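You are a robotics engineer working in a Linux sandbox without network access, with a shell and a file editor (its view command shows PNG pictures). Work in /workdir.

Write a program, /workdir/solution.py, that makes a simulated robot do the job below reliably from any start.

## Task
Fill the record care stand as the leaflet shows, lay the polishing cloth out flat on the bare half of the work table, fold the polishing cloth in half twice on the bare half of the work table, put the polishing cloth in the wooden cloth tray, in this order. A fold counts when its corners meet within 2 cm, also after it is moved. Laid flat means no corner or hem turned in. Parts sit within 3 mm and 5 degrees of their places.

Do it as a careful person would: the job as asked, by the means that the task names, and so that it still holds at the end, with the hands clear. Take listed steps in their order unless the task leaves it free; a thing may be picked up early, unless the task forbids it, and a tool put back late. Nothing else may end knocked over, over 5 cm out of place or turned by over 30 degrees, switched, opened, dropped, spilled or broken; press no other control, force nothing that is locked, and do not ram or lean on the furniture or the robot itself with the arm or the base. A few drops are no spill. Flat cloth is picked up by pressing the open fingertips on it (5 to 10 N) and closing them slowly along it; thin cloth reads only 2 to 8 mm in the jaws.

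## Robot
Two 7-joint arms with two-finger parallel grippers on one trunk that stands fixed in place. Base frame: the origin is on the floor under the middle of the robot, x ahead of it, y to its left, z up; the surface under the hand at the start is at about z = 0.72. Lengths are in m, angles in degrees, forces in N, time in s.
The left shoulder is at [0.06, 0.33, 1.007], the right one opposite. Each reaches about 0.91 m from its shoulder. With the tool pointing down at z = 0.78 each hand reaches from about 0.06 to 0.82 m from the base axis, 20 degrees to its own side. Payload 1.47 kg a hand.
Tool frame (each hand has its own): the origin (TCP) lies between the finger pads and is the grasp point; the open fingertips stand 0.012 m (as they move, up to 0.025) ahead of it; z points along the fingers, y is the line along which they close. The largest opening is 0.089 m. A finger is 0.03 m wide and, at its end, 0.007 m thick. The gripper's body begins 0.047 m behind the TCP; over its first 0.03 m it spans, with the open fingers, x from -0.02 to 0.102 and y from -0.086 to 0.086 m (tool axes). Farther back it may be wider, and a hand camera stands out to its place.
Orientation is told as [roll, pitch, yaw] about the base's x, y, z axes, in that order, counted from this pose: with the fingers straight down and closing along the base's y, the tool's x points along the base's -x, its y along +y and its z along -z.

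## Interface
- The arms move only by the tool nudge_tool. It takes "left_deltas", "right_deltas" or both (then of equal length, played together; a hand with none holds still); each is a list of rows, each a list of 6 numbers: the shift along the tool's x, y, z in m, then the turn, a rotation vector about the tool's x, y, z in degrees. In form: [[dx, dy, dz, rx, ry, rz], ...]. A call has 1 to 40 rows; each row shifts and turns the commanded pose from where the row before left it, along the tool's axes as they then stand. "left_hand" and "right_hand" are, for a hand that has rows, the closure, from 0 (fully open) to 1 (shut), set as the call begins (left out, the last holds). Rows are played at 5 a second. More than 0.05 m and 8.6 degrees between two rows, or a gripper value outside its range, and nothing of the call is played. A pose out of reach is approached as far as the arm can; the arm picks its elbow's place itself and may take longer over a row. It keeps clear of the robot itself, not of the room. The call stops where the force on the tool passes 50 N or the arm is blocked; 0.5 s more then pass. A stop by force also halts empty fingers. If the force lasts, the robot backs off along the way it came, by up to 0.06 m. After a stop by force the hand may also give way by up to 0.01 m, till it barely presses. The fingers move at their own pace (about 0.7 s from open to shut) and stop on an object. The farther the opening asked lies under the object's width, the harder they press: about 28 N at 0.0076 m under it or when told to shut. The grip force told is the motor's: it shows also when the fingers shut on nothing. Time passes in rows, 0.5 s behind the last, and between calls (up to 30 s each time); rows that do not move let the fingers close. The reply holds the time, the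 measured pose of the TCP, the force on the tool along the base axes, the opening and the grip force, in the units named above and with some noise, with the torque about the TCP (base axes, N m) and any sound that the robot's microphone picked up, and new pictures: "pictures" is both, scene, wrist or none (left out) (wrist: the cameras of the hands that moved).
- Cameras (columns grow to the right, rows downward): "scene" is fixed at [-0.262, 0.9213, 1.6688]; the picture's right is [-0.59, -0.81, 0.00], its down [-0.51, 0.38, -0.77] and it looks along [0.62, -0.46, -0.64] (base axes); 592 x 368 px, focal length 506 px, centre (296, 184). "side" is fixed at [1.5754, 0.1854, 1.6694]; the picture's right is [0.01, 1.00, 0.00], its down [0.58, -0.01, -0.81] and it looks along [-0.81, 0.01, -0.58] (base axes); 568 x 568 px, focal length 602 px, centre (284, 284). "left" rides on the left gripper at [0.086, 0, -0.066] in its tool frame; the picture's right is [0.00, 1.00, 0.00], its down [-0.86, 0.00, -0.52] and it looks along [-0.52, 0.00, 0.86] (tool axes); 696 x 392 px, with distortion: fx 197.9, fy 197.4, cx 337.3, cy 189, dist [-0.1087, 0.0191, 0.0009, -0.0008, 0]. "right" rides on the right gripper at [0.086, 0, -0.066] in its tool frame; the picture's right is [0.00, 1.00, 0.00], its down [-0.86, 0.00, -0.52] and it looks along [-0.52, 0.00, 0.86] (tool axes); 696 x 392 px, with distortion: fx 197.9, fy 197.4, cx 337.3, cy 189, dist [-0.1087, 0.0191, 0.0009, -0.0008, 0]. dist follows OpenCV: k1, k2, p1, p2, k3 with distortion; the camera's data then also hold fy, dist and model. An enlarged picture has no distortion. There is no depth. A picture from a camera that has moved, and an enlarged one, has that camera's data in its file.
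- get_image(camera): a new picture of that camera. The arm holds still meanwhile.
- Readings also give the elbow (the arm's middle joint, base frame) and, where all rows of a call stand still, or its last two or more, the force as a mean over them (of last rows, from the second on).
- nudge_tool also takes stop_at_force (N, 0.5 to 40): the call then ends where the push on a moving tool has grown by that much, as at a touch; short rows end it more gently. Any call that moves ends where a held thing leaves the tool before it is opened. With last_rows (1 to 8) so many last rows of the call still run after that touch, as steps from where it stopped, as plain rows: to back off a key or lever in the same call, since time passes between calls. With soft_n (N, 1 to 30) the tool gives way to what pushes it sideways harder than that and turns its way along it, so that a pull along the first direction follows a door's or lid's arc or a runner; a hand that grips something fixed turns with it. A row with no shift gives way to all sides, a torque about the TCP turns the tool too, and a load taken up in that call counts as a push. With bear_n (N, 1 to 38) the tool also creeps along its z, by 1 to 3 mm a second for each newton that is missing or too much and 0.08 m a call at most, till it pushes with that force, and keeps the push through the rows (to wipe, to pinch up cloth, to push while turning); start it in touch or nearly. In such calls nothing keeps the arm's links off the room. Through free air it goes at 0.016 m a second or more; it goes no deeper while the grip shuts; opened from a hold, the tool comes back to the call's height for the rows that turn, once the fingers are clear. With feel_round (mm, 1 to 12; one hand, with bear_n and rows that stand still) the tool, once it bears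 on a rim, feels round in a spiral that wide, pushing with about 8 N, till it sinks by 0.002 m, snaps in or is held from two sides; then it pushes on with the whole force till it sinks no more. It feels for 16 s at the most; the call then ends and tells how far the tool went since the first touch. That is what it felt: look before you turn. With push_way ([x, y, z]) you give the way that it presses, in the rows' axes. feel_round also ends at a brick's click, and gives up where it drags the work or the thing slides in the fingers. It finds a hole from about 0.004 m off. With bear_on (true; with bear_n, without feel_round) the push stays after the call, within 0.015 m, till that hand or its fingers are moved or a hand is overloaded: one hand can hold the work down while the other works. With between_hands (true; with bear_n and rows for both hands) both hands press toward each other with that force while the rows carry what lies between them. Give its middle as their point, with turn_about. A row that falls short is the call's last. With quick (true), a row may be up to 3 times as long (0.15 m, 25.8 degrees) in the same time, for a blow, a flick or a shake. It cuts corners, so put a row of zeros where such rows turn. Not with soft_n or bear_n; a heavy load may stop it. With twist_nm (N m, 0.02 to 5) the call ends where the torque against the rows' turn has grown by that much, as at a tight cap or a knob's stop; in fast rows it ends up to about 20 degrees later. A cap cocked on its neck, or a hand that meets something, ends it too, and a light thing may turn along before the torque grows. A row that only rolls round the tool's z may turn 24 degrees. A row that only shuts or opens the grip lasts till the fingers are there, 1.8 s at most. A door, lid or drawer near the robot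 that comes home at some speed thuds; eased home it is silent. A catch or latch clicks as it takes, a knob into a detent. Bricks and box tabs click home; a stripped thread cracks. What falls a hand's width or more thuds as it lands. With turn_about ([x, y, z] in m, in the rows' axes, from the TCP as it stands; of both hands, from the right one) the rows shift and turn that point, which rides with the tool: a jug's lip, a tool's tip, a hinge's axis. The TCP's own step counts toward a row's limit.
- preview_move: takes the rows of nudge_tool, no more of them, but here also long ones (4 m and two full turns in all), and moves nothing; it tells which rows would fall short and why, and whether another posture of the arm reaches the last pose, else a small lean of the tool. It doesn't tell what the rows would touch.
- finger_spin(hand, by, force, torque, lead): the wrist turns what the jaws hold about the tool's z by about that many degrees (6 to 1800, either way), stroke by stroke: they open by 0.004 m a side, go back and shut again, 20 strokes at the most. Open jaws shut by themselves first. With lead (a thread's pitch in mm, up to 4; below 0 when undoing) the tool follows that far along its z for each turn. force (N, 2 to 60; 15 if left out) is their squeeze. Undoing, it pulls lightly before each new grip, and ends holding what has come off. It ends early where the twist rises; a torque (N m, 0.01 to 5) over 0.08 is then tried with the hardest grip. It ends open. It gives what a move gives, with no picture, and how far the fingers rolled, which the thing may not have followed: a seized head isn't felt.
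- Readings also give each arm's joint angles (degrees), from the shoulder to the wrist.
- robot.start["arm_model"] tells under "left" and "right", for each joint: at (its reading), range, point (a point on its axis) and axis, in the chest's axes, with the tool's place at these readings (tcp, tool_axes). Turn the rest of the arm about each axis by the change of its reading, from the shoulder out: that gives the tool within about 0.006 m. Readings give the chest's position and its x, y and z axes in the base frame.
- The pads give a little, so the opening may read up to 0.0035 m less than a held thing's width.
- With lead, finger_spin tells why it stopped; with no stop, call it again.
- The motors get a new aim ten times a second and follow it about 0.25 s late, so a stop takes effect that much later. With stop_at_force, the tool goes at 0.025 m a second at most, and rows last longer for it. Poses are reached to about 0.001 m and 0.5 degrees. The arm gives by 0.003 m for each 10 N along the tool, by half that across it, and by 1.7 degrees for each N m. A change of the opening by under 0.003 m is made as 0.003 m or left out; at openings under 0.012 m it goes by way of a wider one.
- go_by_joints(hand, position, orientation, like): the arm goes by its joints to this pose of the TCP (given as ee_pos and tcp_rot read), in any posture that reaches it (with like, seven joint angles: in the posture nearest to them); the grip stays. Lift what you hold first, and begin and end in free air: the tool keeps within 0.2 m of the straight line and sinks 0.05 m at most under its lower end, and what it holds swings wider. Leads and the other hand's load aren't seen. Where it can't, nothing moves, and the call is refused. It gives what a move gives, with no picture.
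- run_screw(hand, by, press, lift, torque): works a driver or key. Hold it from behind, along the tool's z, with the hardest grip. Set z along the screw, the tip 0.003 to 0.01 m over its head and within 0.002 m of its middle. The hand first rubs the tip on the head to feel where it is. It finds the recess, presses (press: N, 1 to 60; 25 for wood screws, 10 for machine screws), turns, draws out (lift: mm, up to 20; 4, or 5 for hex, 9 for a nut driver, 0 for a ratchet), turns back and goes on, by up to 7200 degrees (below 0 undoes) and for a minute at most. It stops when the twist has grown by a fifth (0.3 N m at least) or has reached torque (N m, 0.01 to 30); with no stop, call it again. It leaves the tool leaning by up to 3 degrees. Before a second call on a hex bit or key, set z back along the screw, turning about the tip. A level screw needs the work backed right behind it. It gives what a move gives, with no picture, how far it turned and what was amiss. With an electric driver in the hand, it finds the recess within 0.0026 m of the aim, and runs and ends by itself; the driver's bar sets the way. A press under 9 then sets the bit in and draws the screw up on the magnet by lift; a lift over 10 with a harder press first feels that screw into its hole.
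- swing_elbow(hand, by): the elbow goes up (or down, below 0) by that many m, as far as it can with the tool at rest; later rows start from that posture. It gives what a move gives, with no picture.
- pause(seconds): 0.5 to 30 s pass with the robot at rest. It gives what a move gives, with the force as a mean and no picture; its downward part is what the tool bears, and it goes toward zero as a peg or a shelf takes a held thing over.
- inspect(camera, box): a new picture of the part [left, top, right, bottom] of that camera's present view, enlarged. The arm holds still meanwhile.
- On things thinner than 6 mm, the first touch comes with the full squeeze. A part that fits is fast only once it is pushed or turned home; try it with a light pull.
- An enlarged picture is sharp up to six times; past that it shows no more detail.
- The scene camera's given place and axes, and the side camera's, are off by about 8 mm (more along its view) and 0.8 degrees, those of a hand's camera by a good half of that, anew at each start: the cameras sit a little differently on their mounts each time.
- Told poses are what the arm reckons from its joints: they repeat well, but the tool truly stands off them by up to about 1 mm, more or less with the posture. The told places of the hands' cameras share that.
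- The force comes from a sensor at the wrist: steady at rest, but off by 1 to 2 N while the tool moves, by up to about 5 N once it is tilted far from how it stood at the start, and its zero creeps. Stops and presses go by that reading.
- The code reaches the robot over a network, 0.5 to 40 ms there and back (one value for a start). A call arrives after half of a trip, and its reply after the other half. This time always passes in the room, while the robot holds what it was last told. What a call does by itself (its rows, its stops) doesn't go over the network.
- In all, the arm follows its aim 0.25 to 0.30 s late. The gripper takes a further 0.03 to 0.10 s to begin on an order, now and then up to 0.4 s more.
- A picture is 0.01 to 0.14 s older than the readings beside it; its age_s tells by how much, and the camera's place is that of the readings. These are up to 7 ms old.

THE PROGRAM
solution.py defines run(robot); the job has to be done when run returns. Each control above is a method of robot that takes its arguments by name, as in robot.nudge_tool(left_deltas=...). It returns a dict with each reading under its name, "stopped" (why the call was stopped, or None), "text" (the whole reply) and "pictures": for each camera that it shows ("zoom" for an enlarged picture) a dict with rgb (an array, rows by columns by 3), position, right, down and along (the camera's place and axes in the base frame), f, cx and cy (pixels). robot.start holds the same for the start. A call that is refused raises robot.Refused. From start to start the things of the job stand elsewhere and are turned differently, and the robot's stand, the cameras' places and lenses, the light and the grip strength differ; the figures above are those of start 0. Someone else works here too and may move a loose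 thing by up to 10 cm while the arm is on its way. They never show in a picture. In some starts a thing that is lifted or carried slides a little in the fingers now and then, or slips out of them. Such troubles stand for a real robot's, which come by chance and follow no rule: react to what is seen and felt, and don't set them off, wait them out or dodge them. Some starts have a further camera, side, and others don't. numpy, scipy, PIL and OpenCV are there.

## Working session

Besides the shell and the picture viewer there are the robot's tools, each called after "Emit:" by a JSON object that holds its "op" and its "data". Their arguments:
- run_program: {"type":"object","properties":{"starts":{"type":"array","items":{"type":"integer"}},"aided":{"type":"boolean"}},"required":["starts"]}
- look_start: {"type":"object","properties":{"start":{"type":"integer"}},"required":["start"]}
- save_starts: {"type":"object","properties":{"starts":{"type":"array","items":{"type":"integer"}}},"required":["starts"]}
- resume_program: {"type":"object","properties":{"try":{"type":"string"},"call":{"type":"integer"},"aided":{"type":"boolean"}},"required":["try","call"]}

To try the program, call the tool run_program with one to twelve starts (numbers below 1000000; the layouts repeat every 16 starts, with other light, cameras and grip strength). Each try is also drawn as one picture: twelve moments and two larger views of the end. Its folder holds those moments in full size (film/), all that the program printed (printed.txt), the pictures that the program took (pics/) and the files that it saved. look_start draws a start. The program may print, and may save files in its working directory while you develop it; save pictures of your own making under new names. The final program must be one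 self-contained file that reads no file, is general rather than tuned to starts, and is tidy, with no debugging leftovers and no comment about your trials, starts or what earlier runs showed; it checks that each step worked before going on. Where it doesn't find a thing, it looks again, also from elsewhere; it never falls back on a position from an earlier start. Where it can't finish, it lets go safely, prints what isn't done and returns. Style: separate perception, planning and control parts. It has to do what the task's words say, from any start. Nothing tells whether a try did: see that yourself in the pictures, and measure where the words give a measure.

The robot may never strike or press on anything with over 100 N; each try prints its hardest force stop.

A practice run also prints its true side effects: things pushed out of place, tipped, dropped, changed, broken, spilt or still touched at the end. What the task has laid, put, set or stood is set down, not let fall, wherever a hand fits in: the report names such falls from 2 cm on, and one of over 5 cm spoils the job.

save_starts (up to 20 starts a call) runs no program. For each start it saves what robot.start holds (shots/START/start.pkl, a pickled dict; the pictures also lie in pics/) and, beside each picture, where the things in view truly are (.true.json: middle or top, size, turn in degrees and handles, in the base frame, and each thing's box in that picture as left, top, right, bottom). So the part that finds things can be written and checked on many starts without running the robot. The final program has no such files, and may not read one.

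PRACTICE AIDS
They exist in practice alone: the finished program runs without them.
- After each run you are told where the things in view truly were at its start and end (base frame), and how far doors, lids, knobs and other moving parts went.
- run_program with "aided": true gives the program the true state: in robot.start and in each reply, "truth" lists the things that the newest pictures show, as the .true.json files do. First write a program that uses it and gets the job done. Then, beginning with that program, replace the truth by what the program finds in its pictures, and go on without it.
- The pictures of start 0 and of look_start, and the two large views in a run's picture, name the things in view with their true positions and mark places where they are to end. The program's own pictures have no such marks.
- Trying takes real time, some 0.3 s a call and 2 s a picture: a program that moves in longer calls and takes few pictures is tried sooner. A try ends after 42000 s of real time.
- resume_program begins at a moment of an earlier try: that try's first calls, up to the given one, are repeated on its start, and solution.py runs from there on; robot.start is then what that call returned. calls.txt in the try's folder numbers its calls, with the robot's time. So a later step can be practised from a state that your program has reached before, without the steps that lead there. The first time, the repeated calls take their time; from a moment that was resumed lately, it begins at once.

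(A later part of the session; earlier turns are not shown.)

View /workdir/v/a.png

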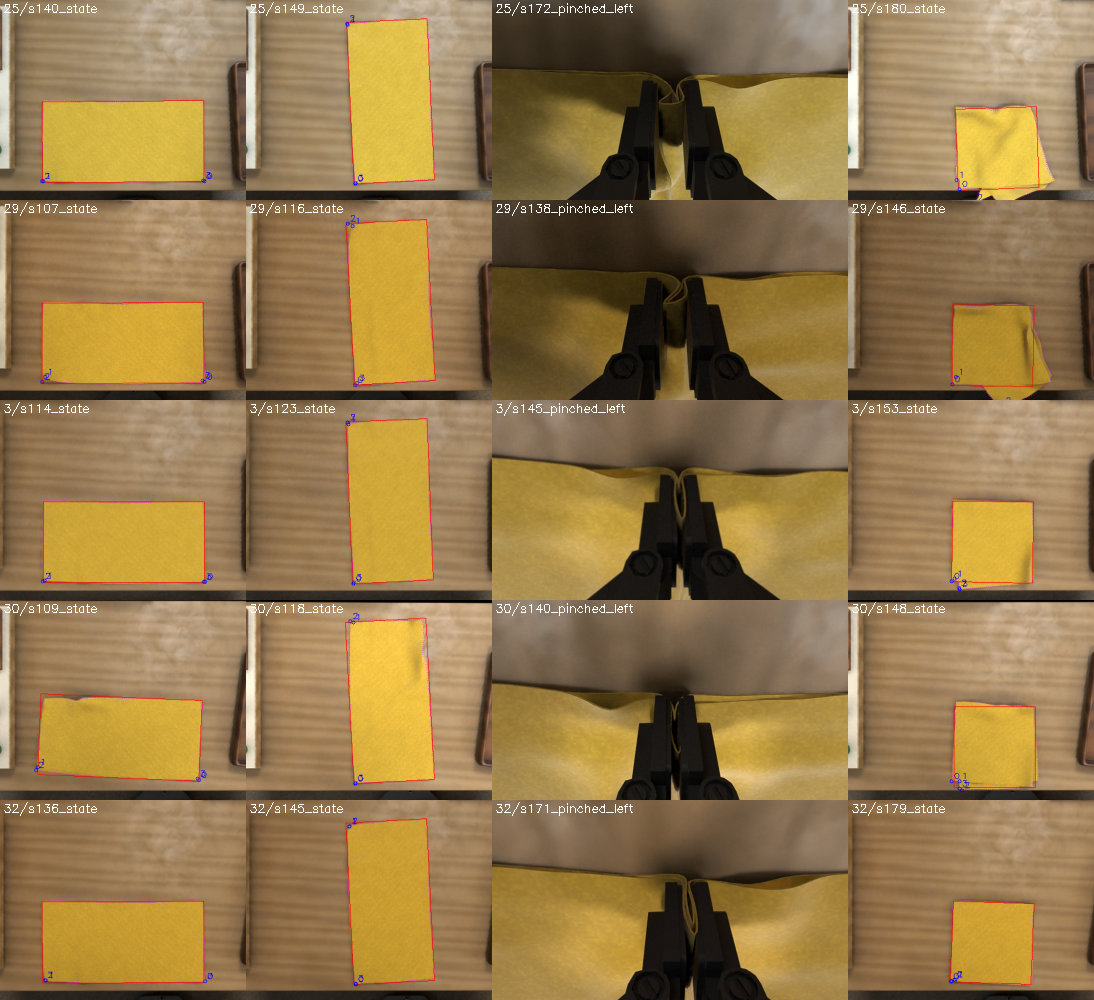

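```bash
cd /workdir && C='s/ {[^}]*bear_n.: \([0-9]*\)}/ b\1/; s/nudge //; s/  */ /g; s/\. / /g; s/\.\]/]/g; s/\[ /[/g'; for s in 25 29 3 30 32; do echo "== $s F1:" $(sed -n '/> fold_first/,/SEEN/p' runs/083_start$s/log.txt | grep -A2 "hand': 1.0.*bear" | grep -o "gap [0-9.]* g[0-9]*" | tr '\n' ' '); done; for s in 25 3 32; do echo == $s; sed -n '/> fold_second/,/GAPS hang/p' runs/083_start$s/log.txt | grep -v "look\|TRUE\|DISAG" | sed -e "$C" | cut -c1-130 | tail -n +4; done
```

```text
== 25 F1: gap 2.4 g4 gap 2.4 g5 gap 2.4 g5 gap 2.4 g5 gap 2.4 g5 gap 2.4 g6
== 29 F1: gap 2.0 g25 gap 2.0 g17 gap 2.0 g24 gap 2.0 g18 gap 2.0 g24 gap 2.0 g17
== 3 F1: gap 2.6 g5 gap 1.9 g12 gap 2.6 g5 gap 1.9 g11 gap 2.6 g5 gap 1.9 g12
== 30 F1: gap 6.8 g16 gap 2.5 g6 gap 2.1 g4 gap 2.5 g6 gap 2.1 g4 gap 2.5 g5
== 32 F1: gap 2.4 g6 gap 2.1 g9 gap 2.4 g7 gap 2.1 g10 gap 2.4 g7 gap 2.1 g10
== 25
287.4 #153 8 l [543.9 66.9 786.3] [-0.1 0.1 -87.4] gap 45.5 g0 F[0.4 0.9 -0.3] r [549 -49.1 773.2] [0.1 -0.3 92.4] gap 46.4 g0 F[0
289.2 #154 6 l [543.9 68 759.3] [0 0.1 -87.4] gap 45.5 g0 F[-0.2 0.7 0.1] r [548.9 -47.6 748.4] [0 0.2 92.8] gap 46.0 g0 F[0.4 -0.
290.1 #155 2 b10 r [549.9 -47.2 744.9] [-0.1 0 92.8] gap 46.9 g2 F[-1.9 -1.5 9 ] 
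291.3 #156 3 b10 r [550.6 -46.7 744.7] [-0.2 -0.2 92.9] gap 46.4 g1 F[-0.4 -1.2 9.4] 
292.5 #157 3 b10 r [551 -46.8 744.7] [0 -0.3 92.9] gap 46.4 g1 F[0 -0.2 10 ] 
293.6 #158 3 b10 r [551.5 -47 744.7] [0.5 -0.2 92.9] gap 46.9 g2 F[1 0 9.4] 
294.8 #159 3 b10 r [551.4 -46.8 746 ] [-0.1 0 92.9] gap 37.6 g2 F[1.4 -0.4 11.3] 
296.0 #160 3 b10 r [552.3 -47.1 746.6] [0.2 0 92.8] gap 28.4 g2 F[1.5 -0.3 11.8] 
297.1 #161 3 b10 r [551.7 -47.3 746.9] [0.1 -0.2 92.8] gap 19.1 g2 F[1.6 0.2 9.4] 
303.1 #162 3 b10 r [551.1 -47.2 746.3] [0.3 -0.2 92.8] gap 2.4 g6 F[-0.4 -0.7 10.3] 
303.1 GAPS ridge [45.5, 2.4]
304.9 #163 6 {'left_hand': 0.28} l [545.2 67.5 760.3] [0 0.1 -86.9] gap 63.6 g0 F[0 0.8 0 ] r [549.1 -49.1 762.5] [0.2 0.2 92.8] g
306.6 #164 6 l [545.9 67.4 744 ] [0.1 -0.4 -87.4] gap 64.0 g0 F[0.1 0.7 0.2] 
307.6 #165 2 b6 l [546.7 67.2 742.7] [0.2 -0.4 -87.4] gap 64.5 g1 F[-0.9 1.4 4.6] 
308.8 #166 3 b6 l [548.1 66.1 744.6] [0.2 -0.6 -87.4] gap 55.2 g2 F[-0.2 0.5 6 ] 
309.9 #167 3 b6 l [549.1 66.4 745.8] [0.1 -0.3 -87.4] gap 46.0 g2 F[-0.2 1.2 8.7] 
311.1 #168 3 b6 l [548.7 66.4 746.8] [0.3 -0.5 -87.4] gap 36.3 g1 F[0.3 0.7 7.3] 
312.3 #169 3 b6 l [548 66.4 747.5] [0.1 -0.5 -87.5] gap 29.9 g1 F[-0.3 0.5 6 ] 
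313.4 #170 3 b6 l [547.7 66.3 747.8] [0.2 -0.2 -87.5] gap 20.9 g2 F[-1.1 0.3 6.7] 
315.1 #171 3 b6 l [547.2 66.5 747.7] [0.2 -0.5 -87.6] gap 12.3 g20 F[-1.5 1.1 5.4] 
315.1 GAPS pinched [12.3, 2.4]
319.2 #173 17 l [331 66.9 892.4] [-0.2 0.2 -90 ] gap 12.3 g20 F[0.2 0.5 0.1] r [330.7 -47.1 910.6] [0 0 89.6] gap 2.4 g7 F[0.7 -0.
319.2 GAPS hang [12.3, 2.4]
== 3
245.2 #127 8 l [643.6 145.6 786 ] [-0.1 0.1 -87.6] gap 46.1 g0 F[0.2 0.3 0.5] r [647.9 29.5 773.3] [0 -0.2 92 ] gap 46.1 g0 F[0.1 
246.9 #128 6 l [643.8 145.6 759.6] [-0.1 0.1 -87.6] gap 46.1 g0 F[0.3 0.1 0.5] r [647.5 30.1 747.2] [0 -0.2 92.6] gap 46.1 g0 F[0.
247.9 #129 2 b10 r [648.6 31.1 744.9] [-0.1 -0.3 92.5] gap 46.4 g1 F[-0.9 -1 7.3] 
249.0 #130 3 b10 r [648.8 31.2 744.8] [0 0 92.5] gap 46.7 g2 F[-1.4 -0.8 9.8] 
250.1 #131 3 b10 r [649.3 31.3 744.7] [0.2 -0.2 92.5] gap 46.7 g2 F[-1.6 -0.8 9.5] 
251.4 #132 3 b10 r [650.9 31.6 746 ] [0 -0.4 92.5] gap 37.8 g2 F[-0.1 -0.1 10.1] 
252.6 #133 3 b10 r [650.3 31.9 746.6] [-0.1 -0.1 92.4] gap 28.2 g2 F[-0.8 -0.6 10.6] 
253.9 #134 3 b10 r [650.4 32 746.9] [-0.1 -0.3 92.3] gap 18.2 g1 F[0.2 0.2 9.3] 
255.0 #135 3 b10 r [650 32.3 746.3] [-0.2 -0.1 92.5] gap 3.2 g28 F[-0.5 0.1 10.7] 
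255.0 GAPS ridge [46.1, 3.2]
256.7 #136 6 {'left_hand': 0.28} l [645.3 146.6 760.1] [0 0.1 -88.1] gap 64.0 g0 F[0.3 0.3 0.5] r [648.1 28 759.4] [0.5 0.1 92.1] 
258.4 #137 6 l [645.9 146.2 744.3] [0 -0.4 -87.6] gap 64.0 g0 F[0.2 0.4 0.6] 
259.4 #138 2 b6 l [646.7 145.9 741.7] [0.1 -0.5 -87.6] gap 64.3 g1 F[-0.4 0.3 3.8] 
260.5 #139 3 b6 l [647.4 145.5 743.5] [0.1 -0.5 -87.5] gap 55.0 g2 F[-0.7 0.8 6.4] 
261.6 #140 3 b6 l [648.7 145.4 744.9] [-0.1 -0.6 -87.5] gap 45.1 g2 F[0.7 0.1 6.7] 
262.7 #141 3 b6 l [648.5 145.5 745.7] [-0.1 -0.3 -87.5] gap 37.8 g1 F[1.1 0 6.2] 
263.9 #142 3 b6 l [648.4 145.6 746.3] [0.2 -0.3 -87.5] gap 27.5 g0 F[1.3 0 5.6] 
265.0 #143 3 b6 l [648.3 145.7 746.5] [0 -0.4 -87.4] gap 22.1 g1 F[0.2 0.8 5.9] 
267.5 #144 3 b6 l [647.5 145 746 ] [-0.1 -0.1 -87.6] gap 2.9 g28 F[-1.3 0.8 6.2] 
267.5 GAPS pinched [2.9, 2.9]
271.5 #146 17 l [429.3 146.2 892 ] [-0.3 -0.3 -90.2] gap 2.9 g28 F[0.3 0.4 0.5] r [429.8 28.3 911.1] [0.4 0 90 ] gap 2.9 g28 F[-0.
271.5 GAPS hang [2.9, 2.9]
== 32
288.1 #149 8 l [542.2 199 786.3] [0 0 -87.4] gap 45.9 g0 F[0.3 0.3 -0.5] r [547.4 82.6 772.6] [0 0.1 93 ] gap 45.9 g0 F[0.1 -0.1 -
289.9 #150 6 l [541 198.9 759.7] [0 0 -86.9] gap 45.9 g0 F[-0.2 0.7 -0.7] r [547.5 82.9 747.7] [0 0.1 92.5] gap 45.9 g0 F[0.2 -0.3
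290.8 #151 2 b10 r [548.9 84.1 744.8] [-0.2 -0.3 92.5] gap 46.8 g2 F[-1.1 -1.2 7.6] 
292.0 #152 3 b10 r [548.9 84.2 744.7] [-0.2 -0.3 92.5] gap 46.8 g1 F[-1 -2 9.6] 
293.7 #153 3 b10 r [550.5 84.5 745.3] [0.3 -0.4 92.4] gap 43.5 g2 F[0.1 -1.3 9.6] 
294.8 #154 3 b10 r [550.1 84.5 745.3] [0 -0.2 92.3] gap 43.5 g1 F[0.1 -1.2 10.1] 
296.2 #155 3 b10 r [550 85.2 746.2] [-0.1 -0.1 92.3] gap 36.3 g2 F[-0.1 -0.5 10.2] 
297.3 #156 3 b10 r [550.4 84.8 746.5] [0 -0.4 92.3] gap 26.4 g1 F[1 0.5 9.3] 
298.5 #157 3 b10 r [550.1 85.3 746.6] [-0.1 -0.3 92.4] gap 19.5 g1 F[0.6 -0.5 9.9] 
299.6 #158 3 b10 r [549.8 85.3 746.3] [-0.1 -0.4 92.4] gap 3.9 g10 F[-0.8 -0.6 10.1] 
299.6 GAPS ridge [45.9, 3.9]
301.4 #159 6 {'left_hand': 0.28} l [545.1 199.2 759.7] [0 0 -87.4] gap 63.9 g0 F[0 0.5 -0.4] r [547.6 80.6 759.7] [0.4 0.2 93 ] ga
303.1 #160 6 l [543.6 198.8 744.2] [0 0 -86.9] gap 63.9 g0 F[-0.3 0.9 -0.2] 
304.1 #161 2 b6 l [544.9 198.7 742.2] [0.1 -0.1 -86.9] gap 64.5 g1 F[-1.5 1.3 4.5] 
305.2 #162 3 b6 l [545.2 198.7 742 ] [0.1 -0.1 -86.9] gap 64.8 g1 F[-2 0.9 6.3] 
306.4 #163 3 b6 l [545.8 198.4 742.1] [-0.1 0.2 -86.9] gap 64.8 g2 F[-1.3 1.1 6 ] 
307.5 #164 3 b6 l [545.8 198.5 742.1] [-0.3 0 -86.8] gap 64.8 g2 F[-0.2 1.1 5.8] 
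308.7 #165 3 b6 l [546.3 197.9 744 ] [0.1 -0.1 -86.8] gap 55.5 g2 F[0 -0.1 6.8] 
310.1 #166 3 b6 l [546.1 198 745.5] [0.1 0.2 -86.8] gap 44.7 g0 F[0.8 0.8 5.4] 
311.2 #167 3 b6 l [547.3 198.6 746.4] [0 0 -87.2] gap 38.4 g1 F[0.8 1 6.7] 
312.4 #168 3 b6 l [546.6 197.8 746.9] [0.1 0.2 -87.2] gap 30.3 g1 F[0.9 0.2 5.4] 
313.5 #169 3 b6 l [546.1 197.9 747.3] [0.1 0 -87.1] gap 20.4 g1 F[0 0.9 5.7] 
314.6 #170 3 b6 l [545.8 198 746.8] [-0.2 -0.1 -87.1] gap 3.6 g27 F[-1.1 -0.2 6.2] 
314.6 GAPS pinched [3.6, 3.9]
318.6 #172 17 l [328.7 197.5 890.4] [-0.2 0 -89.9] gap 3.6 g27 F[0.3 0.3 -0.7] r [330.2 81.4 911.4] [0.2 0.1 89.9] gap 3.9 g11 F[0
318.6 GAPS hang [3.6, 3.9]
```

```bash
cd /workdir && C='s/nudge //; s/  */ /g; s/\. / /g; s/\.\]/]/g; s/\[ /[/g'; for s in 3 25 30; do echo == $s; grep -v "look\|TRUE\|SEEN\|NOTE" runs/083_start$s/log.txt | grep -B9 -m1 "SHORT" | sed -e "$C" -e 's/SHORT.*left_joint angles/SHORT/' | cut -c1-170 | tail -8; done;  echo == 1;  grep -v "look\|TRUE\|SEEN" runs/083_start1/log.txt | grep -B2 -m1 "SHORT" | sed -e "$C" -e 's/SHORT.*left_joint angles/SHORT/' | cut -c1-200; echo == 29; grep -B4 "force on the tool passed" runs/083_start29/log.txt | sed -e "$C" | cut -c1-220;  echo == 13; grep -B3 -A3 "STOP" runs/083_start13/log.txt | grep -v stop_at_force | sed -e "$C" | cut -c1-200 | sed -n '/#5[0-9]\|#6[5-9]\|#70/p'
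```

```text
== 3
320.9 #172 4 r [503.5 40.4 765.6] [2 0.2 2 ] gap 6.1 g16 F[0.3 0.3 0 ] 
328.0 #173 33 r [619.4 -181.9 795.1] [-0.2 -0.1 0 ] gap 5.1 g28 F[-0.1 0.2 0.5] 
331.7 #174 16 {'left_hand': 1.0} l [629.6 127 1079.5] [0 -3.1 -0.2] gap 0.0 g23 F[0.2 0.4 0.7] 
336.2 #176 19 r [732 120.2 766.8] [17.8 -24.6 -4 ] gap 5.1 g28 F[-0.1 0.4 0.7] 
337.5 #177 2 {'right_hand': 0.55} r [732 120.2 766.8] [17.8 -24.6 -4 ] gap 40.0 g0 F[0 0.4 0.6] 
339.2 #178 6 r [731.9 120.8 826.9] [16.3 -25.9 -0.3] gap 40.0 g0 F[-0.1 0.3 0.9] 
340.2 #179 20 r [731.1 121.1 860.8] [16.3 -25.8 -0.3] gap 40.0 g0 F[0 0.3 0.6] 
340.2 SHORT: [14.1, 25.4, 8.7, 65.7, -4.9, 86.3, -158.1 [14.1, 25.4, 8.7, 65.7, -4.9, 86.3, -158.1] [27.2, 59.0, 12.2, 57.3, -15.8, 34.7, -142.1]
== 25
391.0 #208 4 r [473.3 -20.8 767.3] [-2.4 -0.1 -154.7] gap 4.0 g22 F[0.1 -0.3 0 ] 
398.1 #209 33 r [519.9 -259.7 795 ] [0.2 0 -154.8] gap 4.0 g22 F[0.1 -0.6 0.3] 
401.9 #210 16 {'left_hand': 1.0} l [531.5 50.7 1077.1] [0.3 -3.3 -0.2] gap 0.0 g17 F[-0.5 0.9 -0.1] 
406.5 #212 19 r [641.2 51.7 769.6] [-0.2 0 -154.8] gap 4.0 g22 F[-0.3 -0.4 1.5] 
407.8 #213 2 {'right_hand': 0.55} r [641.2 51.7 769.7] [-0.2 0 -154.8] gap 40.0 g0 F[-0.3 -0.5 0.4] 
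409.6 #214 6 r [640.9 51.4 829.4] [0.3 0 -154.8] gap 40.0 g0 F[-0.8 -0.5 0.4] 
411.3 #215 20 r [640.7 51.4 853.2] [0 0.5 -154.9] gap 40.0 g0 F[-0.1 -0.6 0.1] 
411.3 SHORT: [11.8, 12.5, 22.8, 85.0, -7.0, 80.9, -145 [11.8, 12.5, 22.8, 85.0, -7.0, 80.9, -145.1] [6.1, 73.3, 74.0, 51.1, -67.3, 88.2, 29.5]
== 30
322.8 #166 4 r [354.6 215.5 765.1] [1.1 0.1 -85.9] gap 3.6 g26 F[-0.3 -0.5 -0.4] 
329.9 #167 32 r [471 -109.3 794 ] [-0.3 0.1 -85.6] gap 3.6 g27 F[-0.3 0 -0.2] 
333.3 #168 14 {'left_hand': 1.0} l [481.2 200.8 1078.1] [0.3 -2.9 0 ] gap 0.0 g22 F[0 1.1 0 ] 
337.9 #170 19 r [587.7 198 769.2] [7.6 6.3 -85.4] gap 3.6 g27 F[-0.2 0.3 -0.5] 
339.3 #171 2 {'right_hand': 0.55} r [587.6 198 769.1] [7.6 6.3 -85.4] gap 39.5 g0 F[0 0.4 -0.7] 
340.9 #172 5 r [587.5 197.3 828.5] [8.5 7.2 -85.3] gap 39.5 g0 F[-0.2 0.1 -0.7] 
343.1 #173 20 r [587.3 196.9 880.8] [9.4 8.1 -85.4] gap 39.5 g0 F[-0.3 0.6 -0.8] 
343.1 SHORT: [45.1, -10.9, -24.7, 109.8, -5.9, 77.5, -158.1] [45.1, -10.9, -24.7, 109.8, -5.9, 77.5, -158.1] [19.3, 71.0, 69.4, 49.6, -66.7, 76.0, -28.5]
== 1
404.3 > spread_by
407.8 #213 22 {'left_hand': 0.48} l [623.8 27.8 898.6] [0 -1.5 90.2] gap 46.4 g0 F[-0.2 -0.3 0 ] 
407.8 SHORT: [22.5, 38.1, 8.9, 74.8, -7.4, 68.4, -57 [22.5, 38.1, 8.9, 74.8, -7.4, 68.4, -57.5] [9.2, 66.9, 20.1, 52.7, -23.1, 52.3, -103.8]
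== 29
384.4 #197 3 {'left_hand': 0.75, 'bear_n': 7} l [401.3 -55.5 746.6] [0.1 0.2 166.3] gap 18.9 g0 F[-0.1 0.2 6.6] 
390.4 #198 3 {'left_hand': 1.0, 'bear_n': 7} l [401.2 -55.8 746.2] [0 0.1 166.4] gap 2.4 g7 F[-0.3 0.3 7 ] 
391.8 #199 4 l [399.6 -53.8 766.2] [0 0 166.3] gap 2.4 g8 F[0.2 -0.4 -0.1] 
391.8 GAPS second [2.4, 2.4]
396.5 #200 24 l [396.3 94.9 1052.8] [-5.1 -3.6 81.6] gap 2.4 g7 F[-1.4 -1.9 3.1] r [450.9 -60.1 1050.1] [-3.5 -1.8 -60 ] gap 2.4 g4 F[-1.8 2.2 3 ] STOP stopped in row 22 (left hand): the force on the tool passed 
396.5 < SETBACK spread_by stopped in row 22 (left hand): the force on the tool passed its limit at 63 N (the readings are from after the stop) (hand on the other arm); the commanded pose is now the measured one
== 13
100.2 #51 24 {'left_hand': 0.48} l [462.3 6.3 778.6] [0.1 0.3 150.2] gap 46.0 g0 F[-0.5 0.6 2.2] 
100.9 #52 1 l [462.5 6.5 774.7] [0.2 1.1 150.2] gap 46.0 g0 F[-0.6 1.2 5.4] 
102.9 #53 6 l [464.5 2.5 758.1] [0.4 4.1 149.6] gap 46.0 g0 F[-0.4 0.8 -0.4] STOP stopped in row 6 (right hand): the held thing left the tool;
103.8 #54 2 r [620.5 -131 756.1] [0.1 0.8 -44.8] gap 0.0 g0 F[0.7 -0.3 -1.1] 
105.1 #55 2 {'right_hand': 0.55} r [619.8 -130.7 756 ] [0 0.9 -44.9] gap 40.0 g0 F[1.6 -0.7 -0.6] 
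```

```bash
cd /workdir && wc -l src/*.py && cat src/f_cloth.py
```

```text
    14 src/a_head.py
   204 src/b_geometry.py
   121 src/b_things.py
   334 src/c_edges.py
   138 src/d_cloth.py
   128 src/e_plan.py
   192 src/f_cloth.py
   104 src/g_control.py
   300 src/h_stand.py
   487 src/i_cloth.py
    10 src/z_run.py
  2032 total
# ======================================================================================
# Planning: where to pinch the cloth and how to lead it
# ======================================================================================

HALF = CLOTH_SIDE / 2
AHEAD, LEFTWARD = np.eye(3)[:2]
CORNERS = np.array([[-1, -1, 0], [1, -1, 0], [1, 1, 0], [-1, 1, 0]], float)
HEM_INSET = 0.052
SIDE_INSET = 0.028
CREASE_OPENING = 0.046
GATHER_OPENING = 0.064
EDGE_OPENING = 0.034
PINCH_FORCE = 10
FLAT_WITHIN = 0.0105
SIZES = ((CLOTH_SIDE, CLOTH_SIDE), (HALF, CLOTH_SIDE), (HALF, HALF))

# Hands that work side by side close along the bench's x, with their cameras inward or, to come close, outward.
WIDE, CLOSE = 90, 270
CLOSEST_SPAN = 0.116


def stance_axes(side, stance):
    return tool_axes(0, 0, SIDES[side] * stance)


def fingertips(pose, gap=0.0):
    return pose.at + fingertip_reach(gap) * pose.axes[:, 2]


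def tip_pose(side, tip, axes):
    """The pose of the tool that has its shut fingertips at tip, leaning as much as the arm needs."""
    for _ in range(2):
        axes = within_reach(side, Pose(tip - fingertip_reach(0.0) * axes[:, 2], axes)).axes
    return Pose(tip - fingertip_reach(0.0) * axes[:, 2], axes)


def pinch_pose(side, point, closing, opening, turn=100):
    """The pose that has both open fingertips level at a point, closing along a heading, or None.
    Of the two ways round, it takes the one whose wrist is turned nearest to turn."""
    for lean in (0, *np.outer(np.arange(2, 21, 2), (-1, 1)).ravel()):
        poses = []
        for yaw in (closing - 90, closing + 90):
            axes = tool_axes(0, lean, yaw)
            tip = point + UP * 0.015 * np.sin(np.radians(abs(lean)))
            poses.append(Pose(tip - fingertip_reach(opening) * axes[:, 2], axes))
        poses = [pose for pose in poses if all(reachable(side, pose.shifted(UP * rise), 260) for rise in (0, 0.05))]
        if poses:
            return min(poses, key=lambda pose: abs(wrist_turn(side, pose) - turn))
    return None


def press_pose(side, frame, point):
    """The pose that has the shut fingertips at a point of the frame, leaning about its y so that their whole width bears."""
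    for lean in range(41):
        axes = turned(LEFTWARD * -np.radians(lean)) @ stance_axes(side, WIDE)
        pose = frame.carrying(Pose(point + UP * 0.007 * np.sin(np.radians(lean)) - fingertip_reach(0.0) * axes[:, 2], axes))
        if stretch(side, pose) < ARM_LENGTH - 0.008:
            break
    return pose


def upright(side, pose, tip):
    """Axes with the fingers straight down and as near to the pose's yaw as the wrist allows at tip."""
    turn = wrist_turn(side, pose) + SIDES[side] * wrapped(heading(pose.at - SHOULDERS[side]) - heading(tip - SHOULDERS[side]))
    return tool_axes(0, 0, yaw_for(side, tip, np.clip(turn, 15, 212)))


def side_gaps(outline, oblong, size, corner_margin=0.02):
    """For the near, right, far and left side of an oblong, how far points along it lie outside the outline."""
    corners = oblong.world(CORNERS * [*size, 0] / 2)
    gaps = []
    for a, b in zip(np.roll(corners, 1, axis=0), corners):
        gaps.append(outline.gap(np.linspace(a + corner_margin * unit(b - a), b - corner_margin * unit(b - a), 40)))
    return np.array(gaps)


def open_hem(outline, facing, shortest=0.28):
    """A hem that lies open from corner to corner and faces about along a heading: its middle as a frame
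    with x inward, and its length. None if there is no such hem."""
    corners = [point for point, _, angle in outline.spikes() if 60 < angle < 125]
    for a, b in itertools.permutations(corners, 2):
        hem, length = Pose((a + b) / 2, about_up(heading(b - a) - 90)), apart(a, b)
        if not shortest < length < 0.33 or abs(wrapped(heading(-hem.axes[:, 0]) - facing)) > 30:
            continue
        inside = [[x, y * (length / 2 - SIDE_INSET), 0] for x in (0.03, 0.06, 0.09) for y in (-1, 0, 1)]
        if np.abs(outline.gap(np.linspace(a, b, 30))).max() < 0.016 and outline.gap(hem.world(inside)).max() < -0.012:
            return hem, length
    return None


def paired_pinches(frame, line, length):
    """Poses for both hands that pinch across a line near its ends, or None. line is its middle, with y along it."""
    ends = [line.world([0, sign * (length / 2 - SIDE_INSET), 0]) for sign in (1, -1)]
    closing = heading(frame.carrying(line).axes[:, 0])
    poses = {side: pinch_pose(side, frame.world(end), closing, CREASE_OPENING)
             for side, end in zip(SIDES, sorted(ends, key=lambda end: -end[1]))}
    return poses if all(poses.values()) and min(end[0] for end in ends) > 0.042 else None


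def close_pinch(side, line, opening):
    """The pose of a hand that pinches across a line right beside the other hand. line has its y along it."""
    axes = stance_axes(side, CLOSE)
    return line.carrying(Pose(SIDES[side] * CLOSEST_SPAN / 2 * LEFTWARD - fingertip_reach(opening) * axes[:, 2], axes))


def crease_pinch(packet):
    """The right hand's pose for taking the folded cloth by the middle of its last crease: one fingertip bears on
    the cloth just behind the crease, which lifts it, and the other is rolled down to the table before it."""
    axes = turned(LEFTWARD * np.radians(4)) @ tool_axes(0, 0, -90)
    tip = np.array([HALF / 2 - 0.023 + EDGE_OPENING / 2, 0, 0.002])
    return packet.carrying(Pose(tip - fingertip_reach(EDGE_OPENING) * axes[:, 2], axes))


def hem_pinches(frame, outline, facing):
    found = open_hem(outline, facing)
    return found and paired_pinches(frame, found[0].carrying(Pose([HEM_INSET, 0, 0])), found[1])


def faults(outline, square):
    """For each of the square's CORNERS, how far the outline strays from it or from the sides next to it."""
    sides = side_gaps(outline, square, SIZES[0])
    sides = np.maximum(sides + 0.002, -sides - 0.001)
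    beside = np.maximum(sides[:, 20:].max(axis=1), np.roll(sides[:, :20].max(axis=1), -1))
    return np.maximum(outline.gap(square.world(CORNERS * HALF)), beside)


def find_folded(outline, folds, facing):
    """The pose of the cloth if the outline shows it neatly folded so many times, or None. Its x points to the last
    crease, which lies about along the heading facing."""
    oblong = fit_oblong(outline, SIZES[folds], facing)
    sides = side_gaps(outline, oblong, SIZES[folds])
    excess = -(np.median(sides[:2], axis=1) + np.median(sides[2:], axis=1))
    return oblong if np.abs(sides).max() < 0.012 and excess.max() < 0.011 else None


def lies_in_tray(outline, tray):
    """Whether the outline is that of the twice folded cloth and lies within the walls of the tray at this pose."""
    packet = fit_oblong(outline, SIZES[2], heading(tray.axes[:, 0]))
    return (np.abs(tray.local(outline.points)[:, :2]).max() < TRAY_ROOM / 2 + 0.003
            and np.abs(side_gaps(outline, packet, SIZES[2])).max() < 0.018)


def lies_at(pose, goal, distance, angle):
    return apart(pose.at, goal.at) < distance and np.linalg.norm(pose.turn_to(goal)) < angle


def grip_pose(side, grip, opening, turn=100):
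    """A pose for pinching at a grip, closing as nearly along its x as the arm can, or None."""
    for swerve in (0, 15, -15, 30, -30, 45, -45, 60, -60, 75, -75, 90):
        pose = pinch_pose(side, grip.at, heading(grip.axes[:, 0]) + swerve, opening, turn)
        if pose is not None:
            return pose
    return None


def deepest_point(outline, tray):
    """The point that lies deepest in the outline while it is clear of the tray's rim and of the table's edge."""
    points = outline.middle + outline.plan.cells[::4, ::4].reshape(-1, 3)
    off_rim = np.abs(np.abs(tray.local(points)[:, :2]).max(axis=1) - TRAY_ROOM / 2)
    return points[np.minimum.reduce([-outline.gap(points), off_rim - 0.035, points[:, 0] - 0.025]).argmax()]


def corner_grip(corner):
    """The grip by a corner: its x points inward from the hem that runs along the corner's x."""
    return corner.carrying(Pose([0.022, 0.035, 0], about_up(90)))


def first_grips(outline, tray):
    """Grips for drawing the cloth out, each with the fingers' opening: by a square corner, by a tip, or anywhere."""
    corners = sorted(outline.corners(), key=lambda corner: corner.at[0])
    return ([(corner_grip(corner), CREASE_OPENING) for corner in corners[:2]]
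            + [(Pose(point + 0.025 * inward, about_up(heading(inward) + 90)), 0.03) for point, inward, _ in outline.spikes()[:2]]
            + [(Pose(deepest_point(outline, tray)), CREASE_OPENING)])


def side_grip(outline, held):
    """A grip at the fuller side of the drawn-out cloth, nearly a hem's length from the held point, or None."""
    held = at_height(held, 0)
    length = heading(max(outline.points - held, key=np.linalg.norm))
    pads = [[x * (CREASE_OPENING / 2 + 0.004), 0, 0] for x in (-1, 0, 1)]
    for distance in np.arange(0.275, 0.15, -0.015):
        for aside in np.outer(np.arange(40, -1, -1), (1, -1)).ravel():
            grip = Pose(held, about_up(length + aside - 90)).carrying(Pose(LEFTWARD * distance))
            if outline.gap(grip.world(pads)).max() < -0.01 and grip.at[0] > 0.04:
                return grip
    return None


def next_grip(outline, held):
    """The grip by the corner that hung lowest, which is one next to the held corner, or None."""
    corners = [corner for corner in outline.corners() if 0.16 < apart(corner.at, held) < 0.335 and 0.004 < corner.at[0] < held[0] - 0.08]
    return corner_grip(min(corners, key=lambda corner: corner.at[0])) if corners else None
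```

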